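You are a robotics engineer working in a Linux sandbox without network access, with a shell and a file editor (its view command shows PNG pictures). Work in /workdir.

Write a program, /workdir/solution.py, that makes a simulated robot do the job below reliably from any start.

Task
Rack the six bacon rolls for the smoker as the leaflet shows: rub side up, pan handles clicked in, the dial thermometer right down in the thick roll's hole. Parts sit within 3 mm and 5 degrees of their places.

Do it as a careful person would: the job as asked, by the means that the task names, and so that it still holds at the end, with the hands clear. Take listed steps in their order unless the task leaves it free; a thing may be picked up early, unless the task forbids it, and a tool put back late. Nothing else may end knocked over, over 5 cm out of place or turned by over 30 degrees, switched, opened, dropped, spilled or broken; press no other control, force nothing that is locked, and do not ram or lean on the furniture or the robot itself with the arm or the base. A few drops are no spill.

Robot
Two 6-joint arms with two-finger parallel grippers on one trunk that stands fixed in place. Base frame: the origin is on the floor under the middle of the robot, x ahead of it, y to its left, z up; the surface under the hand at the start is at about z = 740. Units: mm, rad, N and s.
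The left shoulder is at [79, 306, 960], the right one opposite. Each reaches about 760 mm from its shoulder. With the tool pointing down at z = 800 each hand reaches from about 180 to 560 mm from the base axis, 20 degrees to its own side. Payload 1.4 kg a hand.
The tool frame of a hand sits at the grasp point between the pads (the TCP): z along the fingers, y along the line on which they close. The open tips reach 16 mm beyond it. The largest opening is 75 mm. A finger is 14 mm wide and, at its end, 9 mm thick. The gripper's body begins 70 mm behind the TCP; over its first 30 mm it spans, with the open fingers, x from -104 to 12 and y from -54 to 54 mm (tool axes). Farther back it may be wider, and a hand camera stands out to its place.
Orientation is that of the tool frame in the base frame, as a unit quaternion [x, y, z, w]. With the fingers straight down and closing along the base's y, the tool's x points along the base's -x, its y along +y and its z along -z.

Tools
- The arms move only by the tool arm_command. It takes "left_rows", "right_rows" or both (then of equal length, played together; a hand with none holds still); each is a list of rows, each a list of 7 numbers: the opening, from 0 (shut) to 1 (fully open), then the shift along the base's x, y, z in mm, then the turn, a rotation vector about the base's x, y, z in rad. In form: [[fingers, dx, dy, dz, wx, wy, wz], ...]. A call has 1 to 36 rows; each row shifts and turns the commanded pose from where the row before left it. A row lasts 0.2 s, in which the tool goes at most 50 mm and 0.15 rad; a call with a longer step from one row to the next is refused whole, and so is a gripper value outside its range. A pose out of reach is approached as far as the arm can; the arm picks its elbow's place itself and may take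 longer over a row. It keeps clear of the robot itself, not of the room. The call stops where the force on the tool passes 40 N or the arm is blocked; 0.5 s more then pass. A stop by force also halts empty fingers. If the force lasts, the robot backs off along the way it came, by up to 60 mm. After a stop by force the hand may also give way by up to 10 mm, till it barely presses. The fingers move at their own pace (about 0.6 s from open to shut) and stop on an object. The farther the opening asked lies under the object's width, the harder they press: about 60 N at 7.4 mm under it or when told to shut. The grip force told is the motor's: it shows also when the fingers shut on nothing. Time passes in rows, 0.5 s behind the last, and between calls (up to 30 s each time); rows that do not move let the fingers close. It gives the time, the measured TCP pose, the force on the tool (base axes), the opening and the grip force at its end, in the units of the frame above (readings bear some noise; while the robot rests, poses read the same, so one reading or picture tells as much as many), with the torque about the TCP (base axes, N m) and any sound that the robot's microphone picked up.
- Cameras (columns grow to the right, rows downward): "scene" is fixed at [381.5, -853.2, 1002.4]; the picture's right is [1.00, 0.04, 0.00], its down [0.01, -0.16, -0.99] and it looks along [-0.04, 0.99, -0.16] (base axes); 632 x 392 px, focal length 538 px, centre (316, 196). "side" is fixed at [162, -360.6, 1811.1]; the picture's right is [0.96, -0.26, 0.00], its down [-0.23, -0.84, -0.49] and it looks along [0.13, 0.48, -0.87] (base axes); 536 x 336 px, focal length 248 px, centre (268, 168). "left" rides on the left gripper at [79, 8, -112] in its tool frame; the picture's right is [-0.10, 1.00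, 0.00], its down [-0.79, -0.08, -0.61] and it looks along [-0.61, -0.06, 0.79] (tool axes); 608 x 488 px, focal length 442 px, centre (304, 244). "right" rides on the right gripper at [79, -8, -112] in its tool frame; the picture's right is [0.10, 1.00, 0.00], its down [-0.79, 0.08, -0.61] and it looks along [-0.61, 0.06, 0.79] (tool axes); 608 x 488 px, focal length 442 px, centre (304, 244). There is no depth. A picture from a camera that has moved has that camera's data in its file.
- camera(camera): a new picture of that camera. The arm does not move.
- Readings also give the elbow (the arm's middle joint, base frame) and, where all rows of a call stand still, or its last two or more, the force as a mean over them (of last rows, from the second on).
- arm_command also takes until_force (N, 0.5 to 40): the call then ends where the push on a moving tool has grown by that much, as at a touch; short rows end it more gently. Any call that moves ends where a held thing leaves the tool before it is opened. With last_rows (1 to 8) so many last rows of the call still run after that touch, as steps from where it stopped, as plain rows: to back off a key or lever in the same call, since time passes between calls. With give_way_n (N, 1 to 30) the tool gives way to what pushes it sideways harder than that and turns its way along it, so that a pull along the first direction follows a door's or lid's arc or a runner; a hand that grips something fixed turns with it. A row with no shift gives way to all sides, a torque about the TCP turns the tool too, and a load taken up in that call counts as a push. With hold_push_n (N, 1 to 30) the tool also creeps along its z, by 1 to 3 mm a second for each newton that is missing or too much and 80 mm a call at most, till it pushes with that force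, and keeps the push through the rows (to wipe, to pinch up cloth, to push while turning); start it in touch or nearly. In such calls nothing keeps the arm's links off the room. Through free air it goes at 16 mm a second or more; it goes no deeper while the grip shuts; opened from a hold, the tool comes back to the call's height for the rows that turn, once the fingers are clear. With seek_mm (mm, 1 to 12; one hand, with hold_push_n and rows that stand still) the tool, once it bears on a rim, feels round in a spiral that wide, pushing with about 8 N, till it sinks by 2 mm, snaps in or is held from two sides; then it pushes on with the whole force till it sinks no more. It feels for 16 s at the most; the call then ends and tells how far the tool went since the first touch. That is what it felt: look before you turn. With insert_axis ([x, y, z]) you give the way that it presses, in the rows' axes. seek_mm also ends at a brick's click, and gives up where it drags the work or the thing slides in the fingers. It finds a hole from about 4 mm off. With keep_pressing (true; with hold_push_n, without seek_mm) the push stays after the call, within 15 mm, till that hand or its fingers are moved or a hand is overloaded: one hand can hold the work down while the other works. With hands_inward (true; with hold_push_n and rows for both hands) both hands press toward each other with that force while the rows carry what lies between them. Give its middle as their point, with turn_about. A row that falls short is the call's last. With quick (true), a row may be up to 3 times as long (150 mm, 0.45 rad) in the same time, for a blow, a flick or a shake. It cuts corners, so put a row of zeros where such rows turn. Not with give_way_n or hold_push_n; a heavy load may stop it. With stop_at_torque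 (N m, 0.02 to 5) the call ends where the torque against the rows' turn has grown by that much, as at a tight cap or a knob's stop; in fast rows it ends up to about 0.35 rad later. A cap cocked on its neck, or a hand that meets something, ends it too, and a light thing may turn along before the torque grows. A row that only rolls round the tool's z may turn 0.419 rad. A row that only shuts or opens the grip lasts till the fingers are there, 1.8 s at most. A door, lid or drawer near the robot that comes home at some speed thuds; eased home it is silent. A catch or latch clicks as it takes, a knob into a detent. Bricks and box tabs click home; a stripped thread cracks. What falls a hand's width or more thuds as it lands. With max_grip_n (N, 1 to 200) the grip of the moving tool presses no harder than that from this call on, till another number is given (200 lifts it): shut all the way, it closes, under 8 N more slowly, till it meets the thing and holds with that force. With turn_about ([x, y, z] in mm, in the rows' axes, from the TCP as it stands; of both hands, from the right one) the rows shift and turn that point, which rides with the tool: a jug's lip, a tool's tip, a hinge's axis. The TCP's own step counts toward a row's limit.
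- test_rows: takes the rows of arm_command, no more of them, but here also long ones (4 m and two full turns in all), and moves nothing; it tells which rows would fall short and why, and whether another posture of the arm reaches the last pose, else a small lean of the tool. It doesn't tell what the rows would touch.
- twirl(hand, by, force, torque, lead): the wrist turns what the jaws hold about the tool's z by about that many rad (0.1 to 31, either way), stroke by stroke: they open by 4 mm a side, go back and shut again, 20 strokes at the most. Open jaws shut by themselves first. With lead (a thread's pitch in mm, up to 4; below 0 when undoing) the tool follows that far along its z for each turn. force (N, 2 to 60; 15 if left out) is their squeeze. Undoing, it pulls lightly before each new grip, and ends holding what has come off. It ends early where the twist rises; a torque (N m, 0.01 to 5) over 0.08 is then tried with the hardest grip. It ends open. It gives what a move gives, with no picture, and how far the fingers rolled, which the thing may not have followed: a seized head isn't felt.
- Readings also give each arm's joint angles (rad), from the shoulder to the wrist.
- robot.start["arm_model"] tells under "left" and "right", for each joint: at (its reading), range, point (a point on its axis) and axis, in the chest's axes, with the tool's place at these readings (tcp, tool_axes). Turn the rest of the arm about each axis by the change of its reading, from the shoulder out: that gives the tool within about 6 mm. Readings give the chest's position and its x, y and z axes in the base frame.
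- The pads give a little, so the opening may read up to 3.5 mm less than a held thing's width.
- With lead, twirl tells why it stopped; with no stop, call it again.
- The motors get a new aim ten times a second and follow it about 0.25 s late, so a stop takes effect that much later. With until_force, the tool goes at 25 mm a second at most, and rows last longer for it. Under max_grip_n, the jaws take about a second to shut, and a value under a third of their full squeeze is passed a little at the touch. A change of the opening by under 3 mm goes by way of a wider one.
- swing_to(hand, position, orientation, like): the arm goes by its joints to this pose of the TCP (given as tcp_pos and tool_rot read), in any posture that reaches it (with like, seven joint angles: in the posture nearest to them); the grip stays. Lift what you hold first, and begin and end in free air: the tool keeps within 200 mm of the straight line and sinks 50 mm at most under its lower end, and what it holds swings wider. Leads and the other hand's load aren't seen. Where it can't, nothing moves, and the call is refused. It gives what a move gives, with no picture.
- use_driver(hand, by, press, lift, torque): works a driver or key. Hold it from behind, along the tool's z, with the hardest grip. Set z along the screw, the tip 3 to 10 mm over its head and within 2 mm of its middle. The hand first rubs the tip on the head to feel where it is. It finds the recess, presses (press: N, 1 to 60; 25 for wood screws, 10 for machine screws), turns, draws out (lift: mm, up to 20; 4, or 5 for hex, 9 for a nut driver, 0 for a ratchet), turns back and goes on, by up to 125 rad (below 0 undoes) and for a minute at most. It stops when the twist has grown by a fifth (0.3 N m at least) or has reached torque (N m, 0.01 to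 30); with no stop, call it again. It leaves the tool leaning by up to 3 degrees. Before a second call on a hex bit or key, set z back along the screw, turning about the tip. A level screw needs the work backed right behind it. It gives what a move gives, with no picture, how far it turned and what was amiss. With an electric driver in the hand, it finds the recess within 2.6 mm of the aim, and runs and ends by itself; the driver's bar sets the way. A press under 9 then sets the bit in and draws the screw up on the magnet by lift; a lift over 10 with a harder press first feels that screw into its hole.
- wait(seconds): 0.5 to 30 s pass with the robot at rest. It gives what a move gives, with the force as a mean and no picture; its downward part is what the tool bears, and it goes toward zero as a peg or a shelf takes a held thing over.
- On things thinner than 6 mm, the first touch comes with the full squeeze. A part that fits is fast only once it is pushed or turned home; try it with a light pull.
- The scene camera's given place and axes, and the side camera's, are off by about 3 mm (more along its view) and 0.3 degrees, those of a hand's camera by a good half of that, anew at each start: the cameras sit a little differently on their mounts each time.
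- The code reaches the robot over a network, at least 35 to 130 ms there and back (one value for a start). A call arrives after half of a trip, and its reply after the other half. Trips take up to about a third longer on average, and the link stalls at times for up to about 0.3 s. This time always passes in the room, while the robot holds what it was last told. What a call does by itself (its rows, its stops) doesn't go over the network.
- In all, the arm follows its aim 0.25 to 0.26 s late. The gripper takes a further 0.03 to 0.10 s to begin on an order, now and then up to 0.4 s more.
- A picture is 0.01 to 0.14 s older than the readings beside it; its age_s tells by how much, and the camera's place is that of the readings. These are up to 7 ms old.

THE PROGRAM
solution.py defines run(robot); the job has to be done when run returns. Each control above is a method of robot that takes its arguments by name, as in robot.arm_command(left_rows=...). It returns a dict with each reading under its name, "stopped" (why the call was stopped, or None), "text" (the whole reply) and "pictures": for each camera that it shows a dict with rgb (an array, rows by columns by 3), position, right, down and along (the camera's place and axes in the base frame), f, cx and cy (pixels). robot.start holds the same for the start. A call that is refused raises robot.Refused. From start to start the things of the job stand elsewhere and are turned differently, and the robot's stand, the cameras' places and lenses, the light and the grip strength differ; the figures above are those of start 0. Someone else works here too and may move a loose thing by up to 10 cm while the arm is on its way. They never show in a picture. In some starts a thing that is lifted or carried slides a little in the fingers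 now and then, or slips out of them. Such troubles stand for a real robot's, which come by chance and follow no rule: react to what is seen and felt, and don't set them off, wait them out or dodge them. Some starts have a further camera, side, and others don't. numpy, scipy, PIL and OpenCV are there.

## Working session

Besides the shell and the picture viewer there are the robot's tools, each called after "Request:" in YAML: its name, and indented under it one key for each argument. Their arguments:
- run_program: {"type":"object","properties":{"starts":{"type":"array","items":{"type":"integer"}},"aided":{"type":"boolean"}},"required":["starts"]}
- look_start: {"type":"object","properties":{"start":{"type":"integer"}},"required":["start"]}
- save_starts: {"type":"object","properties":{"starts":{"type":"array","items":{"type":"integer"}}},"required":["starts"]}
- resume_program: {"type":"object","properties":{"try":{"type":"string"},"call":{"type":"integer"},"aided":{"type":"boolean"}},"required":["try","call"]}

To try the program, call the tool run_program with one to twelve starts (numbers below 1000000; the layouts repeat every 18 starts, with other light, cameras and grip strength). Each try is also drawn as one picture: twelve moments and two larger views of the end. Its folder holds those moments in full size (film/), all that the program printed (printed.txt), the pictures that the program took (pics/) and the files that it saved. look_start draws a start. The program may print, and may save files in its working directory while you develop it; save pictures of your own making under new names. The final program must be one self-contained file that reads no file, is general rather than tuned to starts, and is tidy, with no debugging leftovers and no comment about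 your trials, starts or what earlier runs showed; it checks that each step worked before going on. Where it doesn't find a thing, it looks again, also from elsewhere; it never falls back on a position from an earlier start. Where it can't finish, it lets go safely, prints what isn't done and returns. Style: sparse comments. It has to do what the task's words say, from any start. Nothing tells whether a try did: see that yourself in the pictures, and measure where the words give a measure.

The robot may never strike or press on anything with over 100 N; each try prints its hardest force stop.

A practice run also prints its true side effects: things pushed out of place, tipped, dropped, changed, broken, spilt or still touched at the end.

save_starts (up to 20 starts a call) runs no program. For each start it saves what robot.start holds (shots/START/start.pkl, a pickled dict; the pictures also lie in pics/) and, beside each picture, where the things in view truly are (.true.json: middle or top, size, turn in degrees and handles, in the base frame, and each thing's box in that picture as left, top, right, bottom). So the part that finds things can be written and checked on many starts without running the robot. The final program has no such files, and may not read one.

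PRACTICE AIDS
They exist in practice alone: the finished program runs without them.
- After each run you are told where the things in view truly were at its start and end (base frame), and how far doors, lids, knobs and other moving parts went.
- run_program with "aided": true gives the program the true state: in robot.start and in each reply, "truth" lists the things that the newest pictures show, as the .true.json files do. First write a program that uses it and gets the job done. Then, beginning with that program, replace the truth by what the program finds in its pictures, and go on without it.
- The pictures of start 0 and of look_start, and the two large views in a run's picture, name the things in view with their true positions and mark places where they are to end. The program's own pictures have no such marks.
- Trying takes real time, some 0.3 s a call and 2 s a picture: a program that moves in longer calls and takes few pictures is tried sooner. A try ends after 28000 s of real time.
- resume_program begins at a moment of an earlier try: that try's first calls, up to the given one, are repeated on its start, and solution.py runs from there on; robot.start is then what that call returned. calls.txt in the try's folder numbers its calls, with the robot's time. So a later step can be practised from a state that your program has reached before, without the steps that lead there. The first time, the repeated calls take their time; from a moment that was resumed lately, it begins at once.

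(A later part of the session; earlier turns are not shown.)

Request:
run_program:
  starts: [300,301,302,303,304,305,306,307]
  aided: true

```text
start 300: the program ran to its end; ended at 792 s after 436 calls; force stops 0; side effects: none; picture: runs/041_start300/film.png
truly, at the start (base frame, mm): blue drip pan middle [415.0, -8.0, 755.0], turned -90.0 degrees; wire cradle rack middle [334.0, -313.0, 763.0], turned -90.0 degrees; wire cradle rack middle [472.0, -312.0, 763.0], turned -90.0 degrees; slim bacon roll middle [347.0, 488.0, 760.0], turned -12.0 degrees; slim bacon roll middle [321.0, 313.0, 768.0], turned -91.0 degrees; slim bacon roll middle [327.0, 231.0, 768.0], turned -87.0 degrees; slim bacon roll middle [461.0, 236.0, 768.0], turned -90.0 degrees; slim bacon roll middle [460.0, 315.0, 768.0], turned -85.0 degrees; thick bacon roll middle [527.0, 493.0, 767.0], turned 83.0 degrees; dial meat thermometer middle [561.0, 232.0, 798.0], turned -88.0 degrees; red pan handle middle [568.0, -237.0, 795.0], turned 0.0 degrees; red pan handle middle [568.0, -387.0, 795.0], turned 0.0 degrees; rack board middle [432.0, -312.0, 758.0], turned -90.0 degrees; white meat board middle [423.0, 317.0, 780.0], turned -88.0 degrees
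truly, at the end (base frame, mm): blue drip pan middle [415.0, -8.0, 755.0], turned -90.0 degrees; wire cradle rack middle [476.0, -7.0, 757.0], turned -90.0 degrees; wire cradle rack middle [356.0, -8.0, 757.0], turned -90.0 degrees; slim bacon roll middle [478.0, -86.0, 776.0], turned -90.0 degrees; slim bacon roll middle [356.0, -86.0, 776.0], turned -89.0 degrees; slim bacon roll middle [356.0, 70.0, 776.0], turned -90.0 degrees; slim bacon roll middle [477.0, -8.0, 776.0], turned -90.0 degrees; slim bacon roll middle [475.0, 70.0, 776.0], turned -90.0 degrees; thick bacon roll middle [355.0, -9.0, 781.0], turned -90.0 degrees; dial meat thermometer middle [354.0, -8.0, 810.0], turned -59.0 degrees; red pan handle middle [415.0, -147.0, 789.0], turned -90.0 degrees; red pan handle middle [415.0, 131.0, 789.0], turned 90.0 degrees; white meat board middle [423.0, 317.0, 780.0], turned -88.0 degrees; rack board middle [432.0, -312.0, 758.0], turned -90.0 degrees
truly, parts that move: brown takeout box right front ear turns from 90 (shut) to 0 (open) degrees: -0 at the start, -0 to -0 on the way, -0 at the end; brown takeout box right inner wall turns from 90 (shut) to 0 (open) degrees: 0 at the start, 0 to 0 on the way, 0 at the end; brown takeout box right outer wall turns from 90 (shut) to 0 (open) degrees: 0 at the start, 0 to 0 on the way, 0 at the end
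near rack: dropped
far middle roll: dropped
near right roll: dropped
near right roll: the hand met something
near right roll: it does not sit right
far right roll: it is out of place
thick roll: dropped

start 301: the program ran to its end; ended at 669 s after 286 calls; force stops 0; side effects: none; picture: runs/041_start301/film.png
truly, at the start (base frame, mm): blue drip pan middle [415.0, -58.0, 755.0], turned -90.0 degrees; wire cradle rack middle [323.0, -377.0, 763.0], turned -89.0 degrees; wire cradle rack middle [461.0, -375.0, 763.0], turned -89.0 degrees; slim bacon roll middle [345.0, 360.0, 768.0], turned -34.0 degrees; slim bacon roll middle [322.0, 266.0, 768.0], turned -94.0 degrees; slim bacon roll middle [324.0, 184.0, 768.0], turned -90.0 degrees; slim bacon roll middle [458.0, 183.0, 768.0], turned -93.0 degrees; slim bacon roll middle [461.0, 262.0, 768.0], turned -88.0 degrees; thick bacon roll middle [488.0, 369.0, 773.0], turned -101.0 degrees; dial meat thermometer middle [558.0, 174.0, 798.0], turned -91.0 degrees; red pan handle middle [556.0, -299.0, 795.0], turned 1.0 degrees; red pan handle middle [558.0, -449.0, 795.0], turned 1.0 degrees; white meat board middle [424.0, 265.0, 780.0], turned -91.0 degrees; rack board middle [421.0, -376.0, 758.0], turned -89.0 degrees
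truly, at the end (base frame, mm): blue drip pan middle [415.0, -58.0, 755.0], turned -90.0 degrees; wire cradle rack middle [476.0, -54.0, 757.0], turned -90.0 degrees; wire cradle rack middle [353.0, -57.0, 757.0], turned -90.0 degrees; slim bacon roll middle [456.0, 188.0, 771.0], turned -95.0 degrees; slim bacon roll middle [328.0, 250.0, 768.0], turned -97.0 degrees; slim bacon roll middle [321.0, 194.0, 771.0], turned 87.0 degrees; slim bacon roll middle [458.0, 148.0, 768.0], turned -95.0 degrees; slim bacon roll middle [466.0, 227.0, 768.0], turned -95.0 degrees; thick bacon roll middle [530.0, 465.0, 763.0], turned 76.0 degrees; dial meat thermometer middle [558.0, 145.0, 798.0], turned -94.0 degrees; red pan handle middle [556.0, -299.0, 795.0], turned 1.0 degrees; red pan handle middle [558.0, -449.0, 795.0], turned 1.0 degrees; rack board middle [421.0, -376.0, 758.0], turned -89.0 degrees; white meat board middle [430.0, 243.0, 780.0], turned -94.0 degrees; smoker lid middle [11.0, 749.0, 872.0], turned to -0.0 degrees (shut 0.0, open 102.0)
truly, parts that move: smoker lid turns from 0 (shut) to 102 (open) degrees: -0 at the start, -0 to -0 on the way, -0 at the end
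far rack: dropped
far rack: dropped
far right roll: dropped
far right roll: the hand met something
far right roll: dropped
far right roll: the hand met something
far right roll: the hand met something
far right roll: the hand met something
far right roll: the hand met something
far right roll: the hand met something
far right roll: the hand met something
far right roll: the hand does not get there
far right roll: the hand met something
far right roll: the hand met something
far right roll: the hand met something
Stopped: too many tries. Not done: far right roll, far middle roll, far left roll, near right roll, near left roll, thick roll, thermometer, left handle, right handle

start 302: the program ran to its end; ended at 1365 s after 698 calls; force stops 0; side effects: none; picture: runs/041_start302/film.png
truly, at the start (base frame, mm): blue drip pan middle [465.0, 42.0, 755.0], turned -90.0 degrees; wire cradle rack middle [372.0, -270.0, 763.0], turned -89.0 degrees; wire cradle rack middle [510.0, -266.0, 763.0], turned -89.0 degrees; slim bacon roll middle [341.0, 449.0, 768.0], turned 79.0 degrees; slim bacon roll middle [368.0, 363.0, 768.0], turned -95.0 degrees; slim bacon roll middle [368.0, 281.0, 768.0], turned -91.0 degrees; slim bacon roll middle [502.0, 276.0, 768.0], turned -94.0 degrees; slim bacon roll middle [507.0, 355.0, 768.0], turned -89.0 degrees; thick bacon roll middle [540.0, 522.0, 767.0], turned -57.0 degrees; dial meat thermometer middle [602.0, 265.0, 798.0], turned -92.0 degrees; red pan handle middle [604.0, -189.0, 795.0], turned 1.0 degrees; red pan handle middle [608.0, -339.0, 795.0], turned 1.0 degrees; white meat board middle [470.0, 359.0, 780.0], turned -92.0 degrees; rack board middle [470.0, -267.0, 758.0], turned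 -89.0 degrees
truly, at the end (base frame, mm): blue drip pan middle [465.0, 42.0, 755.0], turned -90.0 degrees; wire cradle rack middle [406.0, 41.0, 757.0], turned -90.0 degrees; wire cradle rack middle [526.0, 42.0, 757.0], turned -90.0 degrees; slim bacon roll middle [406.0, -37.0, 776.0], turned -90.0 degrees; slim bacon roll middle [406.0, 119.0, 776.0], turned -91.0 degrees; slim bacon roll middle [526.0, -36.0, 776.0], turned -90.0 degrees; slim bacon roll middle [525.0, 120.0, 776.0], turned -88.0 degrees; slim bacon roll middle [526.0, 43.0, 776.0], turned -90.0 degrees; thick bacon roll middle [404.0, 42.0, 781.0], turned -91.0 degrees; dial meat thermometer middle [405.0, 43.0, 810.0], turned -61.0 degrees; red pan handle middle [465.0, -97.0, 789.0], turned 90.0 degrees; red pan handle middle [465.0, 181.0, 789.0], turned 90.0 degrees; white meat board middle [470.0, 359.0, 780.0], turned -92.0 degrees; rack board middle [471.0, -268.0, 758.0], turned -88.0 degrees
truly, parts that move: brown takeout box right front ear turns from 90 (shut) to 0 (open) degrees: -0 at the start, -0 to -0 on the way, -0 at the end; brown takeout box right inner wall turns from 90 (shut) to 0 (open) degrees: 0 at the start, 0 to 0 on the way, 0 at the end
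far right roll: dropped
far middle roll: dropped
near right roll: dropped
near left roll: dropped
near left roll: dropped
near left roll: dropped
near rack: it is out of place
near rack: dropped
near left roll: the slim roll is gone
far middle roll: it is out of place
near left roll: it is out of place

start 303: the program ran to its end; ended at 625 s after 235 calls; force stops 0; side effects: none; picture: runs/041_start303/film.png
truly, at the start (base frame, mm): blue drip pan middle [415.0, -8.0, 755.0], turned -90.0 degrees; wire cradle rack middle [320.0, -324.0, 763.0], turned -91.0 degrees; wire cradle rack middle [458.0, -328.0, 763.0], turned -91.0 degrees; slim bacon roll middle [361.0, 416.0, 768.0], turned 19.0 degrees; slim bacon roll middle [316.0, 317.0, 768.0], turned -98.0 degrees; slim bacon roll middle [312.0, 235.0, 768.0], turned -94.0 degrees; slim bacon roll middle [446.0, 224.0, 768.0], turned -97.0 degrees; slim bacon roll middle [454.0, 302.0, 768.0], turned -92.0 degrees; thick bacon roll middle [502.0, 415.0, 773.0], turned 132.0 degrees; dial meat thermometer middle [552.0, 178.0, 765.0], turned 86.0 degrees; red pan handle middle [556.0, -255.0, 795.0], turned -1.0 degrees; red pan handle middle [552.0, -405.0, 795.0], turned -1.0 degrees; white meat board middle [418.0, 308.0, 780.0], turned -95.0 degrees; rack board middle [418.0, -327.0, 758.0], turned -91.0 degrees
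truly, at the end (base frame, mm): blue drip pan middle [415.0, -8.0, 755.0], turned -90.0 degrees; wire cradle rack middle [474.0, -8.0, 757.0], turned -90.0 degrees; wire cradle rack middle [389.0, -254.0, 763.0], turned -41.0 degrees; slim bacon roll middle [361.0, 416.0, 768.0], turned 19.0 degrees; slim bacon roll middle [316.0, 317.0, 768.0], turned -98.0 degrees; slim bacon roll middle [312.0, 235.0, 768.0], turned -94.0 degrees; slim bacon roll middle [446.0, 224.0, 768.0], turned -97.0 degrees; slim bacon roll middle [454.0, 302.0, 768.0], turned -92.0 degrees; thick bacon roll middle [502.0, 415.0, 773.0], turned 132.0 degrees; dial meat thermometer middle [552.0, 178.0, 765.0], turned 86.0 degrees; red pan handle middle [556.0, -255.0, 795.0], turned -1.0 degrees; red pan handle middle [552.0, -405.0, 795.0], turned -1.0 degrees; rack board middle [418.0, -327.0, 758.0], turned -91.0 degrees; white meat board middle [418.0, 308.0, 780.0], turned -95.0 degrees
truly, parts that move: smoker lid turns from 0 (shut) to 102 (open) degrees: -0 at the start, -0 to -0 on the way, -0 at the end; smoker chimney cap turns from 0 (shut) to 100 (open) degrees: 100 at the start, 100 to 100 on the way, 100 at the end; brown takeout box right front ear turns from 90 (shut) to 0 (open) degrees: -0 at the start, -0 to -0 on the way, -0 at the end; brown takeout box right outer wall turns from 90 (shut) to 0 (open) degrees: 0 at the start, 0 to 0 on the way, 0 at the end; brown takeout box front wall turns from 90 (shut) to 0 (open) degrees: 0 at the start, 0 to 0 on the way, 0 at the end
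far rack: dropped
far rack: dropped
far rack: the rack slipped out
near rack: dropped
Stopped: not found: rack. Not done: near rack, far right roll, far middle roll, far left roll, near right roll, near left roll, thick roll, thermometer, left handle, right handle

start 304: the program ran to its end; ended at 1160 s after 681 calls; force stops 0; side effects: none; picture: runs/041_start304/film.png
truly, at the start (base frame, mm): blue drip pan middle [515.0, 92.0, 755.0], turned -90.0 degrees; wire cradle rack middle [415.0, -264.0, 763.0], turned -89.0 degrees; wire cradle rack middle [553.0, -262.0, 763.0], turned -89.0 degrees; slim bacon roll middle [397.0, 522.0, 767.0], turned 160.0 degrees; slim bacon roll middle [413.0, 392.0, 768.0], turned -90.0 degrees; slim bacon roll middle [420.0, 311.0, 768.0], turned -86.0 degrees; slim bacon roll middle [554.0, 317.0, 768.0], turned -89.0 degrees; slim bacon roll middle [552.0, 396.0, 768.0], turned -84.0 degrees; thick bacon roll middle [619.0, 575.0, 767.0], turned -103.0 degrees; dial meat thermometer middle [654.0, 314.0, 798.0], turned -87.0 degrees; red pan handle middle [647.0, -185.0, 795.0], turned 1.0 degrees; red pan handle middle [650.0, -335.0, 795.0], turned 1.0 degrees; white meat board middle [515.0, 397.0, 780.0], turned -87.0 degrees; rack board middle [513.0, -262.0, 758.0], turned -89.0 degrees
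truly, at the end (base frame, mm): blue drip pan middle [515.0, 92.0, 755.0], turned -90.0 degrees; wire cradle rack middle [454.0, 90.0, 757.0], turned -90.0 degrees; wire cradle rack middle [575.0, 92.0, 757.0], turned 90.0 degrees; slim bacon roll middle [455.0, 169.0, 776.0], turned -90.0 degrees; slim bacon roll middle [455.0, 12.0, 776.0], turned -90.0 degrees; slim bacon roll middle [577.0, 13.0, 776.0], turned -90.0 degrees; slim bacon roll middle [574.0, 91.0, 776.0], turned -90.0 degrees; slim bacon roll middle [574.0, 169.0, 776.0], turned -90.0 degrees; thick bacon roll middle [455.0, 91.0, 781.0], turned -90.0 degrees; dial meat thermometer middle [454.0, 90.0, 810.0], turned 180.0 degrees; red pan handle middle [515.0, -47.0, 789.0], turned 90.0 degrees; red pan handle middle [515.0, 231.0, 789.0], turned 90.0 degrees; white meat board middle [515.0, 397.0, 780.0], turned -87.0 degrees; rack board middle [513.0, -262.0, 758.0], turned -89.0 degrees
truly, parts that move: brown takeout box front wall turns from 90 (shut) to 0 (open) degrees: 0 at the start, 0 to 0 on the way, 0 at the end; brown takeout box left front ear turns from 90 (shut) to 0 (open) degrees: -0 at the start, -0 to -0 on the way, -0 at the end; brown takeout box right front ear turns from 90 (shut) to 0 (open) degrees: -0 at the start, -0 to -0 on the way, -0 at the end; brown takeout box left inner wall turns from 90 (shut) to 0 (open) degrees: 0 at the start, 0 to 0 on the way, 0 at the end; brown takeout box left outer wall turns from 90 (shut) to 0 (open) degrees: 0 at the start, 0 to 0 on the way, 0 at the end
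far rack: the rack is gone
far rack: it does not sit right
near rack: dropped
far right roll: it does not sit right
far left roll: dropped
near right roll: it does not sit right
near right roll: it does not sit right
near left roll: dropped
near left roll: dropped
thick roll: dropped
thick roll: dropped

start 305: the program ran to its end; ended at 617 s after 357 calls; force stops 0; side effects: none; picture: runs/041_start305/film.png
truly, at the start (base frame, mm): blue drip pan middle [415.0, -8.0, 755.0], turned -90.0 degrees; wire cradle rack middle [329.0, -322.0, 763.0], turned -87.0 degrees; wire cradle rack middle [467.0, -315.0, 763.0], turned -87.0 degrees; slim bacon roll middle [359.0, 409.0, 768.0], turned -6.0 degrees; slim bacon roll middle [315.0, 304.0, 768.0], turned -98.0 degrees; slim bacon roll middle [311.0, 222.0, 768.0], turned -94.0 degrees; slim bacon roll middle [445.0, 211.0, 768.0], turned -97.0 degrees; slim bacon roll middle [453.0, 290.0, 768.0], turned -92.0 degrees; thick bacon roll middle [507.0, 400.0, 773.0], turned -166.0 degrees; dial meat thermometer middle [544.0, 195.0, 798.0], turned -95.0 degrees; red pan handle middle [560.0, -236.0, 795.0], turned 3.0 degrees; red pan handle middle [566.0, -386.0, 795.0], turned 3.0 degrees; white meat board middle [417.0, 296.0, 780.0], turned -95.0 degrees; rack board middle [427.0, -317.0, 758.0], turned -87.0 degrees
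truly, at the end (base frame, mm): blue drip pan middle [415.0, -8.0, 755.0], turned -90.0 degrees; wire cradle rack middle [476.0, -6.0, 757.0], turned -90.0 degrees; wire cradle rack middle [356.0, -8.0, 757.0], turned -90.0 degrees; slim bacon roll middle [474.0, -85.0, 776.0], turned -90.0 degrees; slim bacon roll middle [356.0, -86.0, 776.0], turned -90.0 degrees; slim bacon roll middle [475.0, -7.0, 776.0], turned -90.0 degrees; slim bacon roll middle [356.0, 70.0, 776.0], turned -90.0 degrees; slim bacon roll middle [476.0, 71.0, 776.0], turned -90.0 degrees; thick bacon roll middle [356.0, -8.0, 781.0], turned -89.0 degrees; dial meat thermometer middle [355.0, -7.0, 810.0], turned 150.0 degrees; red pan handle middle [415.0, -147.0, 789.0], turned 89.0 degrees; red pan handle middle [415.0, 131.0, 789.0], turned 90.0 degrees; white meat board middle [417.0, 296.0, 780.0], turned -95.0 degrees; rack board middle [427.0, -317.0, 758.0], turned -87.0 degrees
far rack: it does not sit right
far right roll: dropped

start 306: the program ran to its end; ended at 989 s after 511 calls; force stops 0; side effects: none; picture: runs/041_start306/film.png
truly, at the start (base frame, mm): blue drip pan middle [415.0, 92.0, 755.0], turned -90.0 degrees; wire cradle rack middle [322.0, -240.0, 763.0], turned -89.0 degrees; wire cradle rack middle [460.0, -237.0, 763.0], turned -89.0 degrees; slim bacon roll middle [339.0, 527.0, 766.0], turned -10.0 degrees; slim bacon roll middle [328.0, 392.0, 768.0], turned -93.0 degrees; slim bacon roll middle [331.0, 310.0, 768.0], turned -89.0 degrees; slim bacon roll middle [465.0, 310.0, 768.0], turned -92.0 degrees; slim bacon roll middle [467.0, 389.0, 768.0], turned -87.0 degrees; thick bacon roll middle [541.0, 547.0,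 767.0], turned -78.0 degrees; dial meat thermometer middle [565.0, 302.0, 798.0], turned -90.0 degrees; red pan handle middle [555.0, -160.0, 795.0], turned 1.0 degrees; red pan handle middle [558.0, -310.0, 795.0], turned 1.0 degrees; white meat board middle [430.0, 392.0, 780.0], turned -90.0 degrees; rack board middle [420.0, -238.0, 758.0], turned -89.0 degrees
truly, at the end (base frame, mm): blue drip pan middle [415.0, 92.0, 755.0], turned -90.0 degrees; wire cradle rack middle [476.0, 91.0, 757.0], turned -90.0 degrees; wire cradle rack middle [355.0, 93.0, 757.0], turned 90.0 degrees; slim bacon roll middle [474.0, 13.0, 776.0], turned -90.0 degrees; slim bacon roll middle [477.0, 168.0, 776.0], turned -89.0 degrees; slim bacon roll middle [476.0, 93.0, 776.0], turned -90.0 degrees; slim bacon roll middle [354.0, 15.0, 776.0], turned -90.0 degrees; slim bacon roll middle [355.0, 170.0, 776.0], turned -90.0 degrees; thick bacon roll middle [354.0, 91.0, 781.0], turned -90.0 degrees; dial meat thermometer middle [356.0, 91.0, 810.0], turned 135.0 degrees; red pan handle middle [415.0, -47.0, 789.0], turned 89.0 degrees; red pan handle middle [415.0, 231.0, 789.0], turned 90.0 degrees; white meat board middle [430.0, 392.0, 780.0], turned -90.0 degrees; rack board middle [420.0, -238.0, 758.0], turned -89.0 degrees
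far right roll: dropped
far middle roll: dropped
far middle roll: the slim roll is gone
far middle roll: dropped
far left roll: dropped
far left roll: it does not sit right
near left roll: dropped
near left roll: dropped

start 307: the program ran to its end; ended at 940 s after 481 calls; force stops 0; side effects: none; picture: runs/041_start307/film.png
truly, at the start (base frame, mm): blue drip pan middle [415.0, 42.0, 755.0], turned -90.0 degrees; wire cradle rack middle [327.0, -275.0, 763.0], turned -90.0 degrees; wire cradle rack middle [465.0, -274.0, 763.0], turned -90.0 degrees; slim bacon roll middle [295.0, 459.0, 768.0], turned -79.0 degrees; slim bacon roll middle [328.0, 342.0, 768.0], turned -93.0 degrees; slim bacon roll middle [331.0, 260.0, 768.0], turned -89.0 degrees; slim bacon roll middle [465.0, 260.0, 768.0], turned -92.0 degrees; slim bacon roll middle [467.0, 339.0, 768.0], turned -87.0 degrees; thick bacon roll middle [488.0, 501.0, 767.0], turned -64.0 degrees; dial meat thermometer middle [565.0, 252.0, 798.0], turned -90.0 degrees; red pan handle middle [561.0, -198.0, 795.0], turned 0.0 degrees; red pan handle middle [562.0, -348.0, 795.0], turned 0.0 degrees; white meat board middle [430.0, 342.0, 780.0], turned -90.0 degrees; rack board middle [425.0, -274.0, 758.0], turned -90.0 degrees
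truly, at the end (base frame, mm): blue drip pan middle [415.0, 42.0, 755.0], turned -90.0 degrees; wire cradle rack middle [475.0, 43.0, 757.0], turned -90.0 degrees; wire cradle rack middle [354.0, 43.0, 757.0], turned -90.0 degrees; slim bacon roll middle [475.0, 44.0, 776.0], turned -90.0 degrees; slim bacon roll middle [477.0, -34.0, 776.0], turned -90.0 degrees; slim bacon roll middle [475.0, 120.0, 776.0], turned -90.0 degrees; slim bacon roll middle [356.0, 121.0, 776.0], turned -90.0 degrees; slim bacon roll middle [355.0, -36.0, 776.0], turned -90.0 degrees; thick bacon roll middle [354.0, 43.0, 781.0], turned -90.0 degrees; dial meat thermometer middle [353.0, 43.0, 810.0], turned -44.0 degrees; red pan handle middle [415.0, -97.0, 789.0], turned 90.0 degrees; red pan handle middle [415.0, 181.0, 789.0], turned 90.0 degrees; white meat board middle [438.0, 338.0, 780.0], turned -90.0 degrees; rack board middle [425.0, -274.0, 758.0], turned -90.0 degrees
truly, parts that move: brown takeout box right inner wall turns from 90 (shut) to 0 (open) degrees: 0 at the start, 0 to 0 on the way, 0 at the end
far middle roll: dropped
far middle roll: dropped
near left roll: dropped
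near left roll: the slim roll is gone
near left roll: the slim roll is gone
near left roll: the hand met something
near left roll: the hand does not get there
far left roll: it is out of place
```

```bash
cd /workdir; grep -E "^(WORK_ON|PICK|PUT|MISHAP|LOCATE|DROP|ARM|  =>|   #)" runs/041_start301/notes.txt | cut -c1-150 | tail -n +14 | head -60; awk '/^DROP/{n++} n>=3' runs/041_start303/notes.txt | cut -c1-150 | head -24
```

```text
  => off [ -7.2 -35.1  78.2  -0.4  -0.3   0.4]
WORK_ON far rack
LOCATE rack1
PICK rack1 right w=58 at [ 470.6 -136.2  750. ] z=[-0.02, 0.42, -0.91] y=[-1.0, -0.05, 0.0]
LOCATE rack1
PUT rack1 w=56.7 final=True at [472.  -60.2 743.9] z=[0.01, 0.42, -0.91] intool [ 5.1 -0.6 20.6]
  => off [-1.2 -1.6  0.   0.1  0.1  0.1]
WORK_ON near rack
PICK rack0 right w=58 at [ 452.1 -377.   750.3] z=[0.0, -0.0, -1.0] y=[-1.0, 0.01, -0.0]
PUT rack0 w=56.8 final=True at [351.7 -57.5 744.1] z=[0.0, -0.0, -1.0] intool [-0.5 -0.6 19.8]
  => off [-1.2  0.2  0.2  0.1 -0.1 -0.1]
WORK_ON far right roll
PICK slim4 right w=43 at [326.8 185.8 767.7] z=[0.26, 0.12, -0.96] y=[0.01, 0.99, 0.13]
PUT slim4 w=41.9 final=True at [ 470.1 -138.5  775.9] z=[0.26, 0.12, -0.96] intool [ 0.7 -0.2 11.4]
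DROP slim roll [443.3   0.9 841.8]
MISHAP dropped
  => off [-30.5 138.6  65.9  -0.5   1.2   0. ]
WORK_ON far right roll
LOCATE slim4
PICK slim4 right w=37 at [415.9  14.3 778.1] z=[0.01, 0.66, -0.75] y=[0.04, 0.75, 0.66]
   #148 stopped in row 6 (right hand): the force on the tool changed by as much as was asked; the commanded pose now lies on the row's line, as far al
MISHAP the hand met something
WORK_ON far right roll
PICK slim4 right w=37 at [415.9  15.1 779.5] z=[0.01, 0.68, -0.74] y=[0.03, 0.74, 0.68]
PUT slim4 w=41.5 final=False at [323.  207.7 774.7] z=[0.01, 0.56, -0.83] intool [-0.8 -0.6 10. ]
LOCATE slim4
  => off [ 1.7 -3.   0.4  9.1 -1.8  1.9]
WORK_ON far right roll
PICK slim1 left w=43 at [354.4 361.3 767.3] z=[0.42, 0.44, -0.79] y=[-0.81, 0.57, -0.11]
PUT slim1 w=41.9 final=True at [ 471.3 -138.8  775.9] z=[0.61, -0.1, -0.79] intool [ 0.8 -1.  11.2]
DROP slim roll [481.4 202.9 880.3]
MISHAP dropped
  => off [  0.1 341.8 104.6  -0.4   0.2  33.5]
WORK_ON far right roll
LOCATE slim1
PICK slim0 left w=41 at [468.7 260.7 766.9] z=[0.14, -0.61, -0.78] y=[-0.01, 0.79, -0.62]
MISHAP the hand met something
WORK_ON far right roll
PICK slim0 left w=41 at [468.7 260.6 767.1] z=[0.14, -0.61, -0.78] y=[-0.01, 0.79, -0.62]
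MISHAP the hand met something
WORK_ON far right roll
PICK slim0 left w=40 at [469.1 260.4 767.1] z=[0.61, -0.56, -0.56] y=[-0.01, 0.7, -0.72]
MISHAP the hand met something
WORK_ON far right roll
PICK slim0 left w=41 at [468.8 260.3 767.1] z=[0.26, -0.6, -0.76] y=[-0.01, 0.78, -0.62]
MISHAP the hand met something
WORK_ON far right roll
PICK slim0 left w=40 at [469.8 254.1 767.9] z=[0.56, -0.6, -0.56] y=[0.04, 0.7, -0.71]
   #237 stopped in row 5 (left hand): the force on the tool changed by as much as was asked; the commanded pose now lies on the row's line, as far alo
MISHAP the hand met something
WORK_ON far right roll
PICK slim0 left w=41 at [470.7 253.9 767.5] z=[-0.05, -0.61, -0.79] y=[0.05, 0.79, -0.61]
MISHAP the hand met something
WORK_ON far right roll
PICK slim0 left w=40 at [478.3 242.  768.3] z=[0.02, -0.7, -0.72] y=[0.09, 0.71, -0.69]
MISHAP the hand does not get there
WORK_ON far right roll
PICK slim0 left w=40 at [478.1 242.1 768.5] z=[-0.11, -0.69, -0.71] y=[0.09, 0.71, -0.7]
MISHAP the hand met something
MISHAP out of reach
DROP rack [ 410.2 -241.9  878.2]
MISHAP dropped
  => off [  57.3 -231.9  134.4    0.2   -0.1 -137.5]
BACK_OFF 
WORK_ON near rack
LOCATE rack0
 #133 r 1.3s pan 0.89/0.4, rack1 0.94/0.5, handle0 0.78/0.9, rackB 0.90/0.6, handle1 0.85/0.5
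 #135 r 3.2s pan 0.76/0.7**, slim1 0.80/0.5, rack1 0.97/0.3, handle0 0.85/0.4, rackB 0.95/0.6, handle1 0.86/0.6
 #137 r 3.2s pan 0.84/0.2, rack1 0.99/0.3, handle0 0.66/0.3, rackB 0.88/0.4, handle1 0.76/0.7
 #139 r 1.7s pan 0.79/0.6**, rack1 0.95/0.7
 #142 r 1.6s rackB 0.98/0.3
 #144 r 1.6s rackB 0.82/0.4, handle1 0.86/0.9 (0.1,-0.7,-1.3;-0,1)
 #146 r 2.4s pan 0.73/0.3, rack1 0.99/0.1, handle0 0.79/0.9, rackB 0.88/0.3
 #148 r 1.9s pan 0.83/0.6**, slim2 0.81/0.8, rack1 0.96/0.4
 #151 l 3.0s pan 0.95/0.6**, slim1 0.89/0.6, meatB 0.96/0.3, ther 0.76/0.8 (1.4,0.7,-0.5;0,1), rack1 0.96/1.0, handle0 0.84/0.3
 #154 r 1.7s handle0 0.89/0.9, rackB 0.89/0.4**, handle1 0.81/0.9 (0.2,-0.8,-1.5;-0,1)
 #156 r 2.1s pan 0.90/0.4, slim0 0.87/0.8, slim1 0.87/0.9, thick 0.80/1.0, meatB 0.93/0.2, ther 0.87/0.7 (1.4,0.6,-0.7;0,1), rack1 0.95/0.4
 #159 l 3.9s pan 0.97/0.5**, slim0 0.91/0.7, slim1 0.90/1.0, slim2 0.91/1.0, slim3 0.88/0.7, meatB 0.96/0.6, slim4 0.91/0.8, ther 0.80/0.7, rack1 0.97
 #162 r 2.4s pan 0.75/0.5**, slim1 0.85/0.5, rack1 0.98/0.5, handle0 0.91/0.5, rackB 0.84/0.4, handle1 0.81/0.9 (0.0,-0.8,-1.4;-0,0)
 #164 r 1.7s pan 0.73/0.3, rack1 0.95/0.1, rackB 0.95/0.4
 #166 r 1.2s 
 #168 r 1.4s 
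 #171 l 2.5s slim0 0.90/0.5, thick 0.86/1.0, slim3 0.86/1.0, meatB 1.00/0.3
 #173 l 3.5s pan 0.86/0.4, slim0 0.91/1.0, slim1 0.90/1.0, slim2 0.93/1.0, thick 0.82/0.5, slim3 0.83/1.0, meatB 0.96/0.6, slim4 0.90/0.8, rack1 0.99/
```

```bash
cd /workdir && ls && wc -l src/*.py && ls runs | tail -20
```

```text
dev
pics
runs
shots
solution.py
src
start0
tmp
  208 src/a_base.py
  281 src/b_shapes.py
  350 src/c_vision.py
  395 src/d_world.py
  144 src/e_plan.py
  237 src/f_hands.py
  451 src/g_job.py
 2066 total
036_start204
036_start205
036_start206
036_start207
036_start208
036_start209
036_start210
036_start211
037_start200
038_start200
039_start200
040_start200
041_start300
041_start301
041_start302
041_start303
041_start304
041_start305
041_start306
041_start307
```

```bash
cd /workdir && cat src/g_job.py
```

```text
# ---------------------------------------------------------------- picking and placing

class Worker(Hands):
    def locate(self, thing):
        """Looks at a thing from other sides, and searches for it if it is not there."""
        before, last = [], thing.pose
        for _ in range(2):
            if thing.lost or self.look_at(thing, before):
                break
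        else:
            thing.lost = True
        if thing.lost:
            self.search(last[:3, 3], kin(thing.shape))

    def approach(self, hand, goal, *things):
        """Travels to goal() and makes sure that the things which it rests on are still there."""
        first = goal()
        self.travel(hand, first)
        seen = self.see(hand)
        found = any(seen.get(thing) for thing in things)
        if not found:
            self.locate(things[0])
        far, angle = gap(first, goal())
        if any(t.lost for t in self.world.things) and not self.world.held(hand):
            raise Mishap("something has moved")
        if far > 20 or angle > .2:
            raise Mishap(f"the {things[0].shape.name} has moved")
        if not found:
            self.travel(hand, goal())
            self.see(hand)

    def watch(self, hand, thing, strict=False):
        """Takes a picture in which the thing must not be missing, or if strict, must be seen."""
        seen = self.see(hand)
        if not seen.get(thing, not strict):
            thing.lost = True
            thing.misses += thing not in seen
            raise Mishap(f"the {thing.shape.name} is gone")
        return seen

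    def way_in(self, thing, hand, tool, width):
        """The opening, and the direction in the tool frame, that leave the fingers most room."""
        world, openings = self.world, open_for(width, np.array([14, 11, 8]))
        clear = world.clearance(apply(tool, [hand_points(hand, o) for o in openings]), thing)
        opening = openings[np.minimum(clear, 3).round().argmax()]
        ways = ry(np.radians([0, 12, -12, 24, -24]))[:, :3, 2]
        tools = tool @ pose(p=np.linspace(-10 * ways, -RUN_UP * ways, 7))
        clear = world.clearance(apply(tools.reshape(-1, 4, 4), hand_points(hand, opening)))
        room = np.minimum(clear, 8).reshape(7, -1).sum(0) - 4 * abs(ways[:, 0])
        q = world.joints_for(hand, tools[-1])
        fair = (joint_room(q) > min(joint_room(q[0]), .1) - .02) & allowed(hand, q)
        return opening, ways[np.where(fair, room, -np.inf).argmax()]

    def pick(self, thing, hand, grasp, width):
        world, shape = self.world, thing.shape
        opening, way = self.way_in(thing, hand, thing.pose @ grasp, width)
        self.fingers[hand] = opening / FULL_OPENING
        self.last_goal = hand, thing.pose @ grasp
        self.approach(hand, lambda: thing.pose @ grasp @ pose(p=-RUN_UP * way), thing)
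        for distance in (25, 0):
            self.settle(hand, thing.pose @ grasp @ pose(p=-distance * way), 2)
            self.watch(hand, thing, strict=thing.misses < 2)
        self.settle(hand, thing.pose @ grasp, 1.2)
        self.set_fingers(hand, 0, max_grip_n=shape.squeeze)
        if abs(self.width(hand) + 1.5 - width) > 3 + width / 6:
            self.set_fingers(hand, opening)
            thing.lost = True
            raise Mishap(f"missed the {shape.name}")
        up = thing.pose[:3, 2] if shape.plugs and thing.pose[2, 2] > .9 else np.array(UP)
        world.hand_over(thing, hand)
        thing.width = self.width(hand)
        if self.move(hand, pose(p=lift(shape) * up) @ world.tool(hand), pace=6):
            raise Mishap(f"the {shape.name} is caught")
        A = adjoint(inv(world.in_tool(thing)))
        world.loosen(thing, A @ CLOSING @ A.T)
        self.see(hand)

    def tool_over(self, thing, place, height):
        return place.pose(height) @ inv(self.world.in_tool(thing))

    def off(self, thing, place):
        """How far the thing's feet are beside their place, and how far above it."""
        miss = apply(inv(place.anchor.pose) @ self.world.where(thing), place.feet(thing.shape))
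        miss -= apply(place.offset, place.feet(thing.shape))
        return norm(miss[:, :2]).max(), miss[:, 2].mean()

    def line_up(self, thing, place, height, tolerance):
        for _ in range(3):
            feet = apply(self.world.in_tool(thing), place.feet(thing.shape))
            self.settle(thing.holder, self.tool_over(thing, place, height), .8 * tolerance, feet)
            seen = self.watch(thing.holder, place.anchor)
            aside, above = self.off(thing, place)
            if seen.get(thing) and aside < tolerance and abs(above - height) < 2.5:
                return

    def lower(self, thing, place, height):
        """Goes down without correcting for what stops it. Gives the height that it got to."""
        self.move(thing.holder, self.tool_over(thing, place, height), pace=3, touching=True)
        return self.off(thing, place)[1]

    def lay(self, thing, place):
        """Brings a thing to just over its place, so that it drags nothing; True if it is there."""
        high, low = (RACK.depth + 4, 2) if thing.shape is RACK else (10, 3)
        self.line_up(thing, place, high, 2.5)
        self.line_up(thing, place, low, 1.2 if place.final else 2.5)
        return self.off(thing, place)[1] < low + 4

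    def plug(self, thing, place):
        """Pushes a thing's pins right down into their holes; True if that worked."""
        depth = thing.shape.depth + place.deeper
        for _ in range(3):
            self.line_up(thing, place, depth + 4, 1)
            self.sounds.clear()
            if self.lower(thing, place, depth - 8) < depth - 3.5:
                for push in (-5, -9, -13):
                    down = push + 2.5 < self.lower(thing, place, push) < 1.5
                    if self.clicked() if thing.shape is HANDLE else down:
                        return True
            self.move(thing.holder, self.tool_over(thing, place, depth + 8), pace=4)
            self.world.loosen(thing, self.world.slack(thing, 1))
            self.see(thing.holder)
        return False

    def clicked(self):
        return self.sounds[-1:] == ["snap"]

    def put(self, thing, place, *landmarks):
        world, shape, hand = self.world, thing.shape, thing.holder
        world.loosen(thing, world.slack(thing, .15))
        self.last_goal = hand, self.tool_over(thing, place, 0)
        self.approach(hand, lambda: self.tool_over(thing, place, shape.depth + place.deeper + 30),
                      place.anchor, *landmarks)
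        if not (self.plug if shape.plugs and place.offset[2, 2] > .9 else self.lay)(thing, place):
            raise Mishap(f"the {shape.name} does not go down")
        self.let_go(hand)
        if place.final and not shape.plugs:
            world.rests(thing, place.anchor, place.offset[2, 3])

    def let_go(self, hand):
        thing, tool = self.world.held(hand), self.world.tool(hand)
        self.world.hand_over(thing, None)
        self.set_fingers(hand, max(self.width(hand) + (6.5 if thing.shape is SLIM else 9), 36))
        self.move(hand, tool @ shift(z=-60), pace=8)
        self.world.loosen(thing, self.world.slack(thing, .7))
        thing.lost = thing.shape in ROLLS and thing.pose[2, 2] < .95
        if not self.see(hand).get(thing):
            self.locate(thing)

    def back_off(self):
        if self.last_goal:
            self.world.sore[self.last_goal[0]].append(self.last_goal[1])
        self.last_goal = None
        for hand in SIDE.keys() - self.parked:
            tool = self.world.tool(hand)
            if tool[2, 3] < TABLE + 150:
                with suppress(Mishap):
                    away = shift(z=40) @ tool if self.world.held(hand) else tool @ shift(z=-50)
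                    self.move(hand, away, pace=8)


# ---------------------------------------------------------------- the job

@dataclass(eq=False)
class Slot:
    name: str
    shape: Shape
    offset: np.ndarray          # in the pan, or for the thermometer in the thick roll
    on: "Slot" = None


ROW = 60.4
FAR_RACK = Slot("far rack", RACK, shift(ROW, 0, PAN_FLOOR))
NEAR_RACK = Slot("near rack", RACK, shift(-ROW, 0, PAN_FLOOR))
THICK_ROLL = Slot("thick roll", THICK, shift(-ROW, 0, 41), NEAR_RACK)
STEPS = [[FAR_RACK, NEAR_RACK],
         [Slot("far right roll", SLIM, shift(ROW, -78, 36), FAR_RACK),
          Slot("far middle roll", SLIM, shift(ROW, 0, 36), FAR_RACK),
          Slot("far left roll", SLIM, shift(ROW, 78, 36), FAR_RACK),
          Slot("near right roll", SLIM, shift(-ROW, -78, 36), NEAR_RACK),
          Slot("near left roll", SLIM, shift(-ROW, 78, 36), NEAR_RACK)],
         [THICK_ROLL],
         [Slot("thermometer", THERMOMETER, shift(z=HOLE_TOP + 81 - THERMOMETER.depth), THICK_ROLL)],
         [Slot("left handle", HANDLE, shift(0, 139, 8 + GRIP)),
          Slot("right handle", HANDLE, shift(0, -139, 8 + GRIP))]]
SLOTS = sum(STEPS, [])


class Job(Worker):
    def __init__(self, robot):
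        super().__init__(robot)
        self.done, self.tries = {}, Counter()

    @property
    def pan(self):
        return self.world.all(PAN)[0]

    def survey(self):
        world = self.world
        for hand in SIDE:
            self.park(hand)
        self.search(np.array([420, 0]), [PAN])
        self.face_pan()
        # The table begins before the pan, and the leaflet leans back behind it.
        world.edge = self.pan.pose[0, 3] - 215
        world.fences.append((np.array([[100, 0, 150, 100, 380, 150, 0]], float),
                             shift(*self.pan.pose[:2, 3], TABLE) @ shift(200) @ ry(.45)))
        for hand, wanted in (("left", (ROLLS, [THERMOMETER], [MEAT_BOARD])),
                             ("right", ([RACK], [HANDLE], [RACK_BOARD]))):
            self.calibrate(hand)
            self.search(self.pan.pose[:2, 3] + (0, 330 * SIDE[hand]), *wanted)

    def calibrate(self, hand):
        """Learns an arm's errors from how the pan looks."""
        before, matched = [], 0
        while matched < 2 and len(before) < 8:
            matched += bool(self.look_at(self.pan, before, [PAN], hands=[hand]))
        self.face_pan()

    def face_pan(self):
        if self.pan.pose[0, 0] < 0:
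            self.world.reframe(self.pan, rz(np.pi))

    def find_lost(self):
        """Searches for what has been moved. What was in the pan has gone along with it."""
        world, pan = self.world, self.pan
        if pan.lost or any(t.lost for t in self.done.values()):
            old = pan.pose
            self.locate(pan)
            self.face_pan()
            if gap(old, pan.pose)[0] > 8:
                for thing in self.done.values():
                    if thing.lost or self.miss(thing, self.slot_of(thing)) > 2:
                        world.reset(thing, pan.pose @ inv(old) @ thing.pose, world.slack(thing, 3))
        for thing in world.things:
            if thing.lost:
                self.locate(thing)
        self.face_pan()

    def slot_of(self, thing):
        return next(slot for slot in self.done if self.done[slot] is thing)

    def targets(self, slot, final=True, share=.5):
        if slot.shape is THERMOMETER:
            roll, = self.world.all(THICK)
            return [Place(roll, slot.offset @ M, final) for M in rz(degrees(0, 345, 15))]
        offset = slot.offset
        if slot.on in self.done:
            # A roll goes this share of the way from its place in the pan to that on the rack.
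            rack = inv(self.pan.pose) @ self.done[slot.on].pose
            cradle = rack @ (0, offset[1, 3] * np.sign(rack[1, 1]), 0, 1)
            offset = shift(*np.clip(cradle - offset[:, 3], -4, 4)[:2] * share) @ offset
        return [Place(self.pan, offset @ M, final) for M in HEADINGS[:1 + slot.shape.two_way]]

    def in_the_way(self, slot):
        """The loose things that reach into a slot, the farthest from it first."""
        M = self.targets(slot)[0].pose()
        points = apply(M, slot.shape.hull)
        things = [t for t in self.movable() if t not in self.done.values()
                  and box_distance(apply(inv(t.pose), points), t.shape.boxes).min() < 0]
        return sorted(things, key=lambda t: -gap(t.pose, M)[0])

    def fits(self, thing, slot):
        return thing.shape is slot.shape and all(t is thing for t in self.in_the_way(slot))

    def movable(self):
        return [t for t in self.world.things
                if t.shape.grasps is not None and not (t.holder or t.lost)]

    def rider(self, thing):
        """The topmost thing that lies on this one, if there is any."""
        reach = (*abs(thing.shape.hull).max(0)[:2] + 5, 140)
        above = [t for t in self.movable() if t.pose[2, 3] > thing.pose[2, 3] + 15
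                 and all(abs((inv(thing.pose) @ t.pose)[:3, 3]) < reach)]
        return not thing.shape.plugs and max(above, key=lambda t: t.pose[2, 3], default=None)

    def spare_places(self, thing, slot):
        """Where a thing can be set down, to be taken anew or by the other hand."""
        world, shape = self.world, thing.shape
        places = [place for other in SLOTS if shape.two_way and other is not slot
                  and other not in self.done and self.fits(thing, other)
                  for place in self.targets(other, final=False)]
        for board in world.all(RACK_BOARD if shape.two_way else MEAT_BOARD):
            if shape is HANDLE:
                other, = (t.pose[:3, 3] for t in world.all(HANDLE) if t is not thing)
                places += [Place(board, M)
                           for M in chain(pose(p=HANDLE_BLOCKS + (0, 0, GRIP - 22)), QUARTERS[1::2])
                           if norm(other - (board.pose @ M)[:3, 3]) > 60]
            elif shape is THERMOMETER:
                spins = rz(degrees(0, 330, 30))
                places += [Place(board, shift(*BLOCK[:2], 99) @ M, deeper=30) for M in spins]
                places += free_places(world, thing, board, ry(np.pi / 2) @ spins, cost=STEP_COST)
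            else:
                places += free_places(world, thing, board)
        return places

    def righting_places(self, thing):
        """Places at which a roll is more upright; from a small tilt it rolls back by itself."""
        stances = np.vstack([rx(degrees(-75, 75, 15)), ry(np.radians([90, -90]))])
        places = [place for board in self.world.all(MEAT_BOARD)
                  for place in free_places(self.world, thing, board, stances, drop=6)]
        for place in places:
            place.cost = 60 * max(np.arccos(place.offset[2, 2]) - .45, 0)
        return places

    def plan(self, thing, slot, choose):
        """The next move towards a slot, or with None to anywhere out of the way."""
        world = self.world
        if thing.shape in ROLLS and world.where(thing)[2, 2] < .7:
            return self.relay(thing, self.righting_places(thing), (), choose)
        if slot is None or not self.fits(thing, slot):
            return self.relay(thing, self.spare_places(thing, slot), (), choose)
        choice = choose(Plan(world, thing, self.targets(slot)))
        if choice[0] > 2 * STEP_COST:
            return self.relay(thing, self.targets(slot), self.spare_places(thing, slot), choose)
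        return choice

    def relay(self, thing, goals, stops, choose):
        """Plans with ever smaller margins till there is a good way."""
        choices = []
        for leeway in range(3):
            cost, *how = choose(Plan(self.world, thing, goals, stops, leeway))
            choices.append((cost + LEEWAY_COST * leeway, *how))
            best = min(choices, key=lambda choice: choice[0])
            if best[0] < LEEWAY_COST * (leeway + 1):
                break
        return best

    def miss(self, thing, slot):
        """How far a thing is off a slot, as a share of what is allowed."""
        if slot.shape.plugs:
            aside, above = min(self.off(thing, place) for place in self.targets(slot))
            return max(aside / 7, abs(above) / 3.5)
        misses = []
        for share in (0, 1):
            places = np.array([place.pose() for place in self.targets(slot, share=share)])
            far, angle = gap(places, self.world.where(thing))
            misses.append(np.maximum(far / 3, angle / np.radians(5)).min())
        return max(misses)

    def in_place(self, thing, slot, limit):
        """Whether a thing sits well enough; in doubt, it is looked at from other sides."""
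        limit, before = min(limit + .05 * self.tries[slot], 1.15), []
        while self.miss(thing, slot) > limit and len(before) < 2:
            if self.look_at(thing, before) is None:
                break
        return self.miss(thing, slot) < limit

    def take_one(self, things, slot):
        """Picks up the thing that is the easiest to bring to the slot."""
        if len(things) > 1:
            things.sort(key=lambda t: Plan(self.world, t, self.targets(slot)).pick()[0])
        for thing in things:
            cost, *how = self.plan(thing, slot, Plan.pick)
            if cost < np.inf:
                self.done = {s: t for s, t in self.done.items() if t is not thing}
                return self.pick(thing, *how)
        self.tries[slot] += 3
        self.locate(things[0])
        raise Mishap(f"found no way to take the {things[0].shape.name}")

    def set_down(self, thing, slot):
        cost, place = self.plan(thing, slot, Plan.put)
        if cost == np.inf:
            cost, place = self.plan(thing, None, Plan.put)
        if cost == np.inf:
            raise Stuck(f"found no place for the {thing.shape.name}")
        landmarks = [t for t in self.world.things
                     if t is not thing and not t.lost and place.anchor.shape is not THICK
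                     and (t in self.done.values()) == (place.anchor is self.pan)]
        self.put(thing, place, *landmarks)
        if place.final:
            sits = self.in_place(thing, slot, .78 if thing.shape in ROLLS else .65)
            if slot.on:
                self.check(slot.on, .9)
            if not sits or thing.shape is HANDLE and not self.clicked():
                raise Mishap("it does not sit right")
            self.done[slot] = thing

    def check(self, slot, limit):
        if not self.in_place(self.done[slot], slot, limit):
            print(f"{slot.name}: it is out of place")
            del self.done[slot]

    def work_on(self, slot):
        world = self.world
        self.find_lost()
        if self.tries[slot] % 5 == 4:
            for hand in SIDE:
                self.calibrate(hand)
            self.find_lost()
        if not any(t.holder for t in world.things):
            loose = [t for t in world.all(slot.shape) if t not in self.done.values()]
            in_pan = [t for t in loose if abs((inv(self.pan.pose) @ t.pose)[:2, 3]).max() < 160]
            things = self.in_the_way(slot)[:1] or in_pan or loose
            self.take_one([t for t in things if not self.rider(t)] or [self.rider(things[0])], slot)
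        self.set_down(next(t for t in world.things if t.holder), slot)

    def inspect(self, step):
        """Looks over the work so far from both sides, and reopens the slots that are not right."""
        before = []
        for thing in self.done.values():
            self.world.loosen(thing, self.world.slack(thing, .4))
        for hand in SIDE:
            self.look_at(self.pan, before, hands=[hand])
        self.find_lost()
        for slot in list(self.done):
            self.check(slot, .8 if slot in step else .92)

    def finish(self):
        for step in STEPS:
            slots, checked = SLOTS[:SLOTS.index(step[-1]) + 1], False
            while (slot := next((s for s in slots if s not in self.done), None)) or not checked:
                if self.tries[slot] >= 14:
                    raise Stuck("too many tries")
                try:
                    if slot:
                        self.work_on(slot)
                    else:
                        self.inspect(step)
                    checked = not slot
                except Mishap as mishap:
                    print(f"{slot.name if slot else 'check'}: {mishap}")
                    self.back_off()
                self.tries[slot] += 1

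    def leave(self):
        """Sets down whatever is held, and takes the hands away."""
        for hand in SIDE:
            with suppress(Mishap, Stuck):
                if self.world.held(hand):
                    self.set_down(self.world.held(hand), None)
            with suppress(Mishap, Stuck):
                if self.world.held(hand):
                    self.command(hand, np.tile((0, 0, -8, 0, 0, 0), (36, 1)), until_force=12)
                    self.let_go(hand)
        self.back_off()
        for hand in SIDE:
            with suppress(Mishap):
                self.park(hand)


def run(robot):
    job = Job(robot)
    try:
        job.survey()
        job.finish()
    except (Stuck, Mishap) as why:
        print(f"Stopped: {why}. Not done:", ", ".join(s.name for s in SLOTS if s not in job.done))
    job.leave()
```

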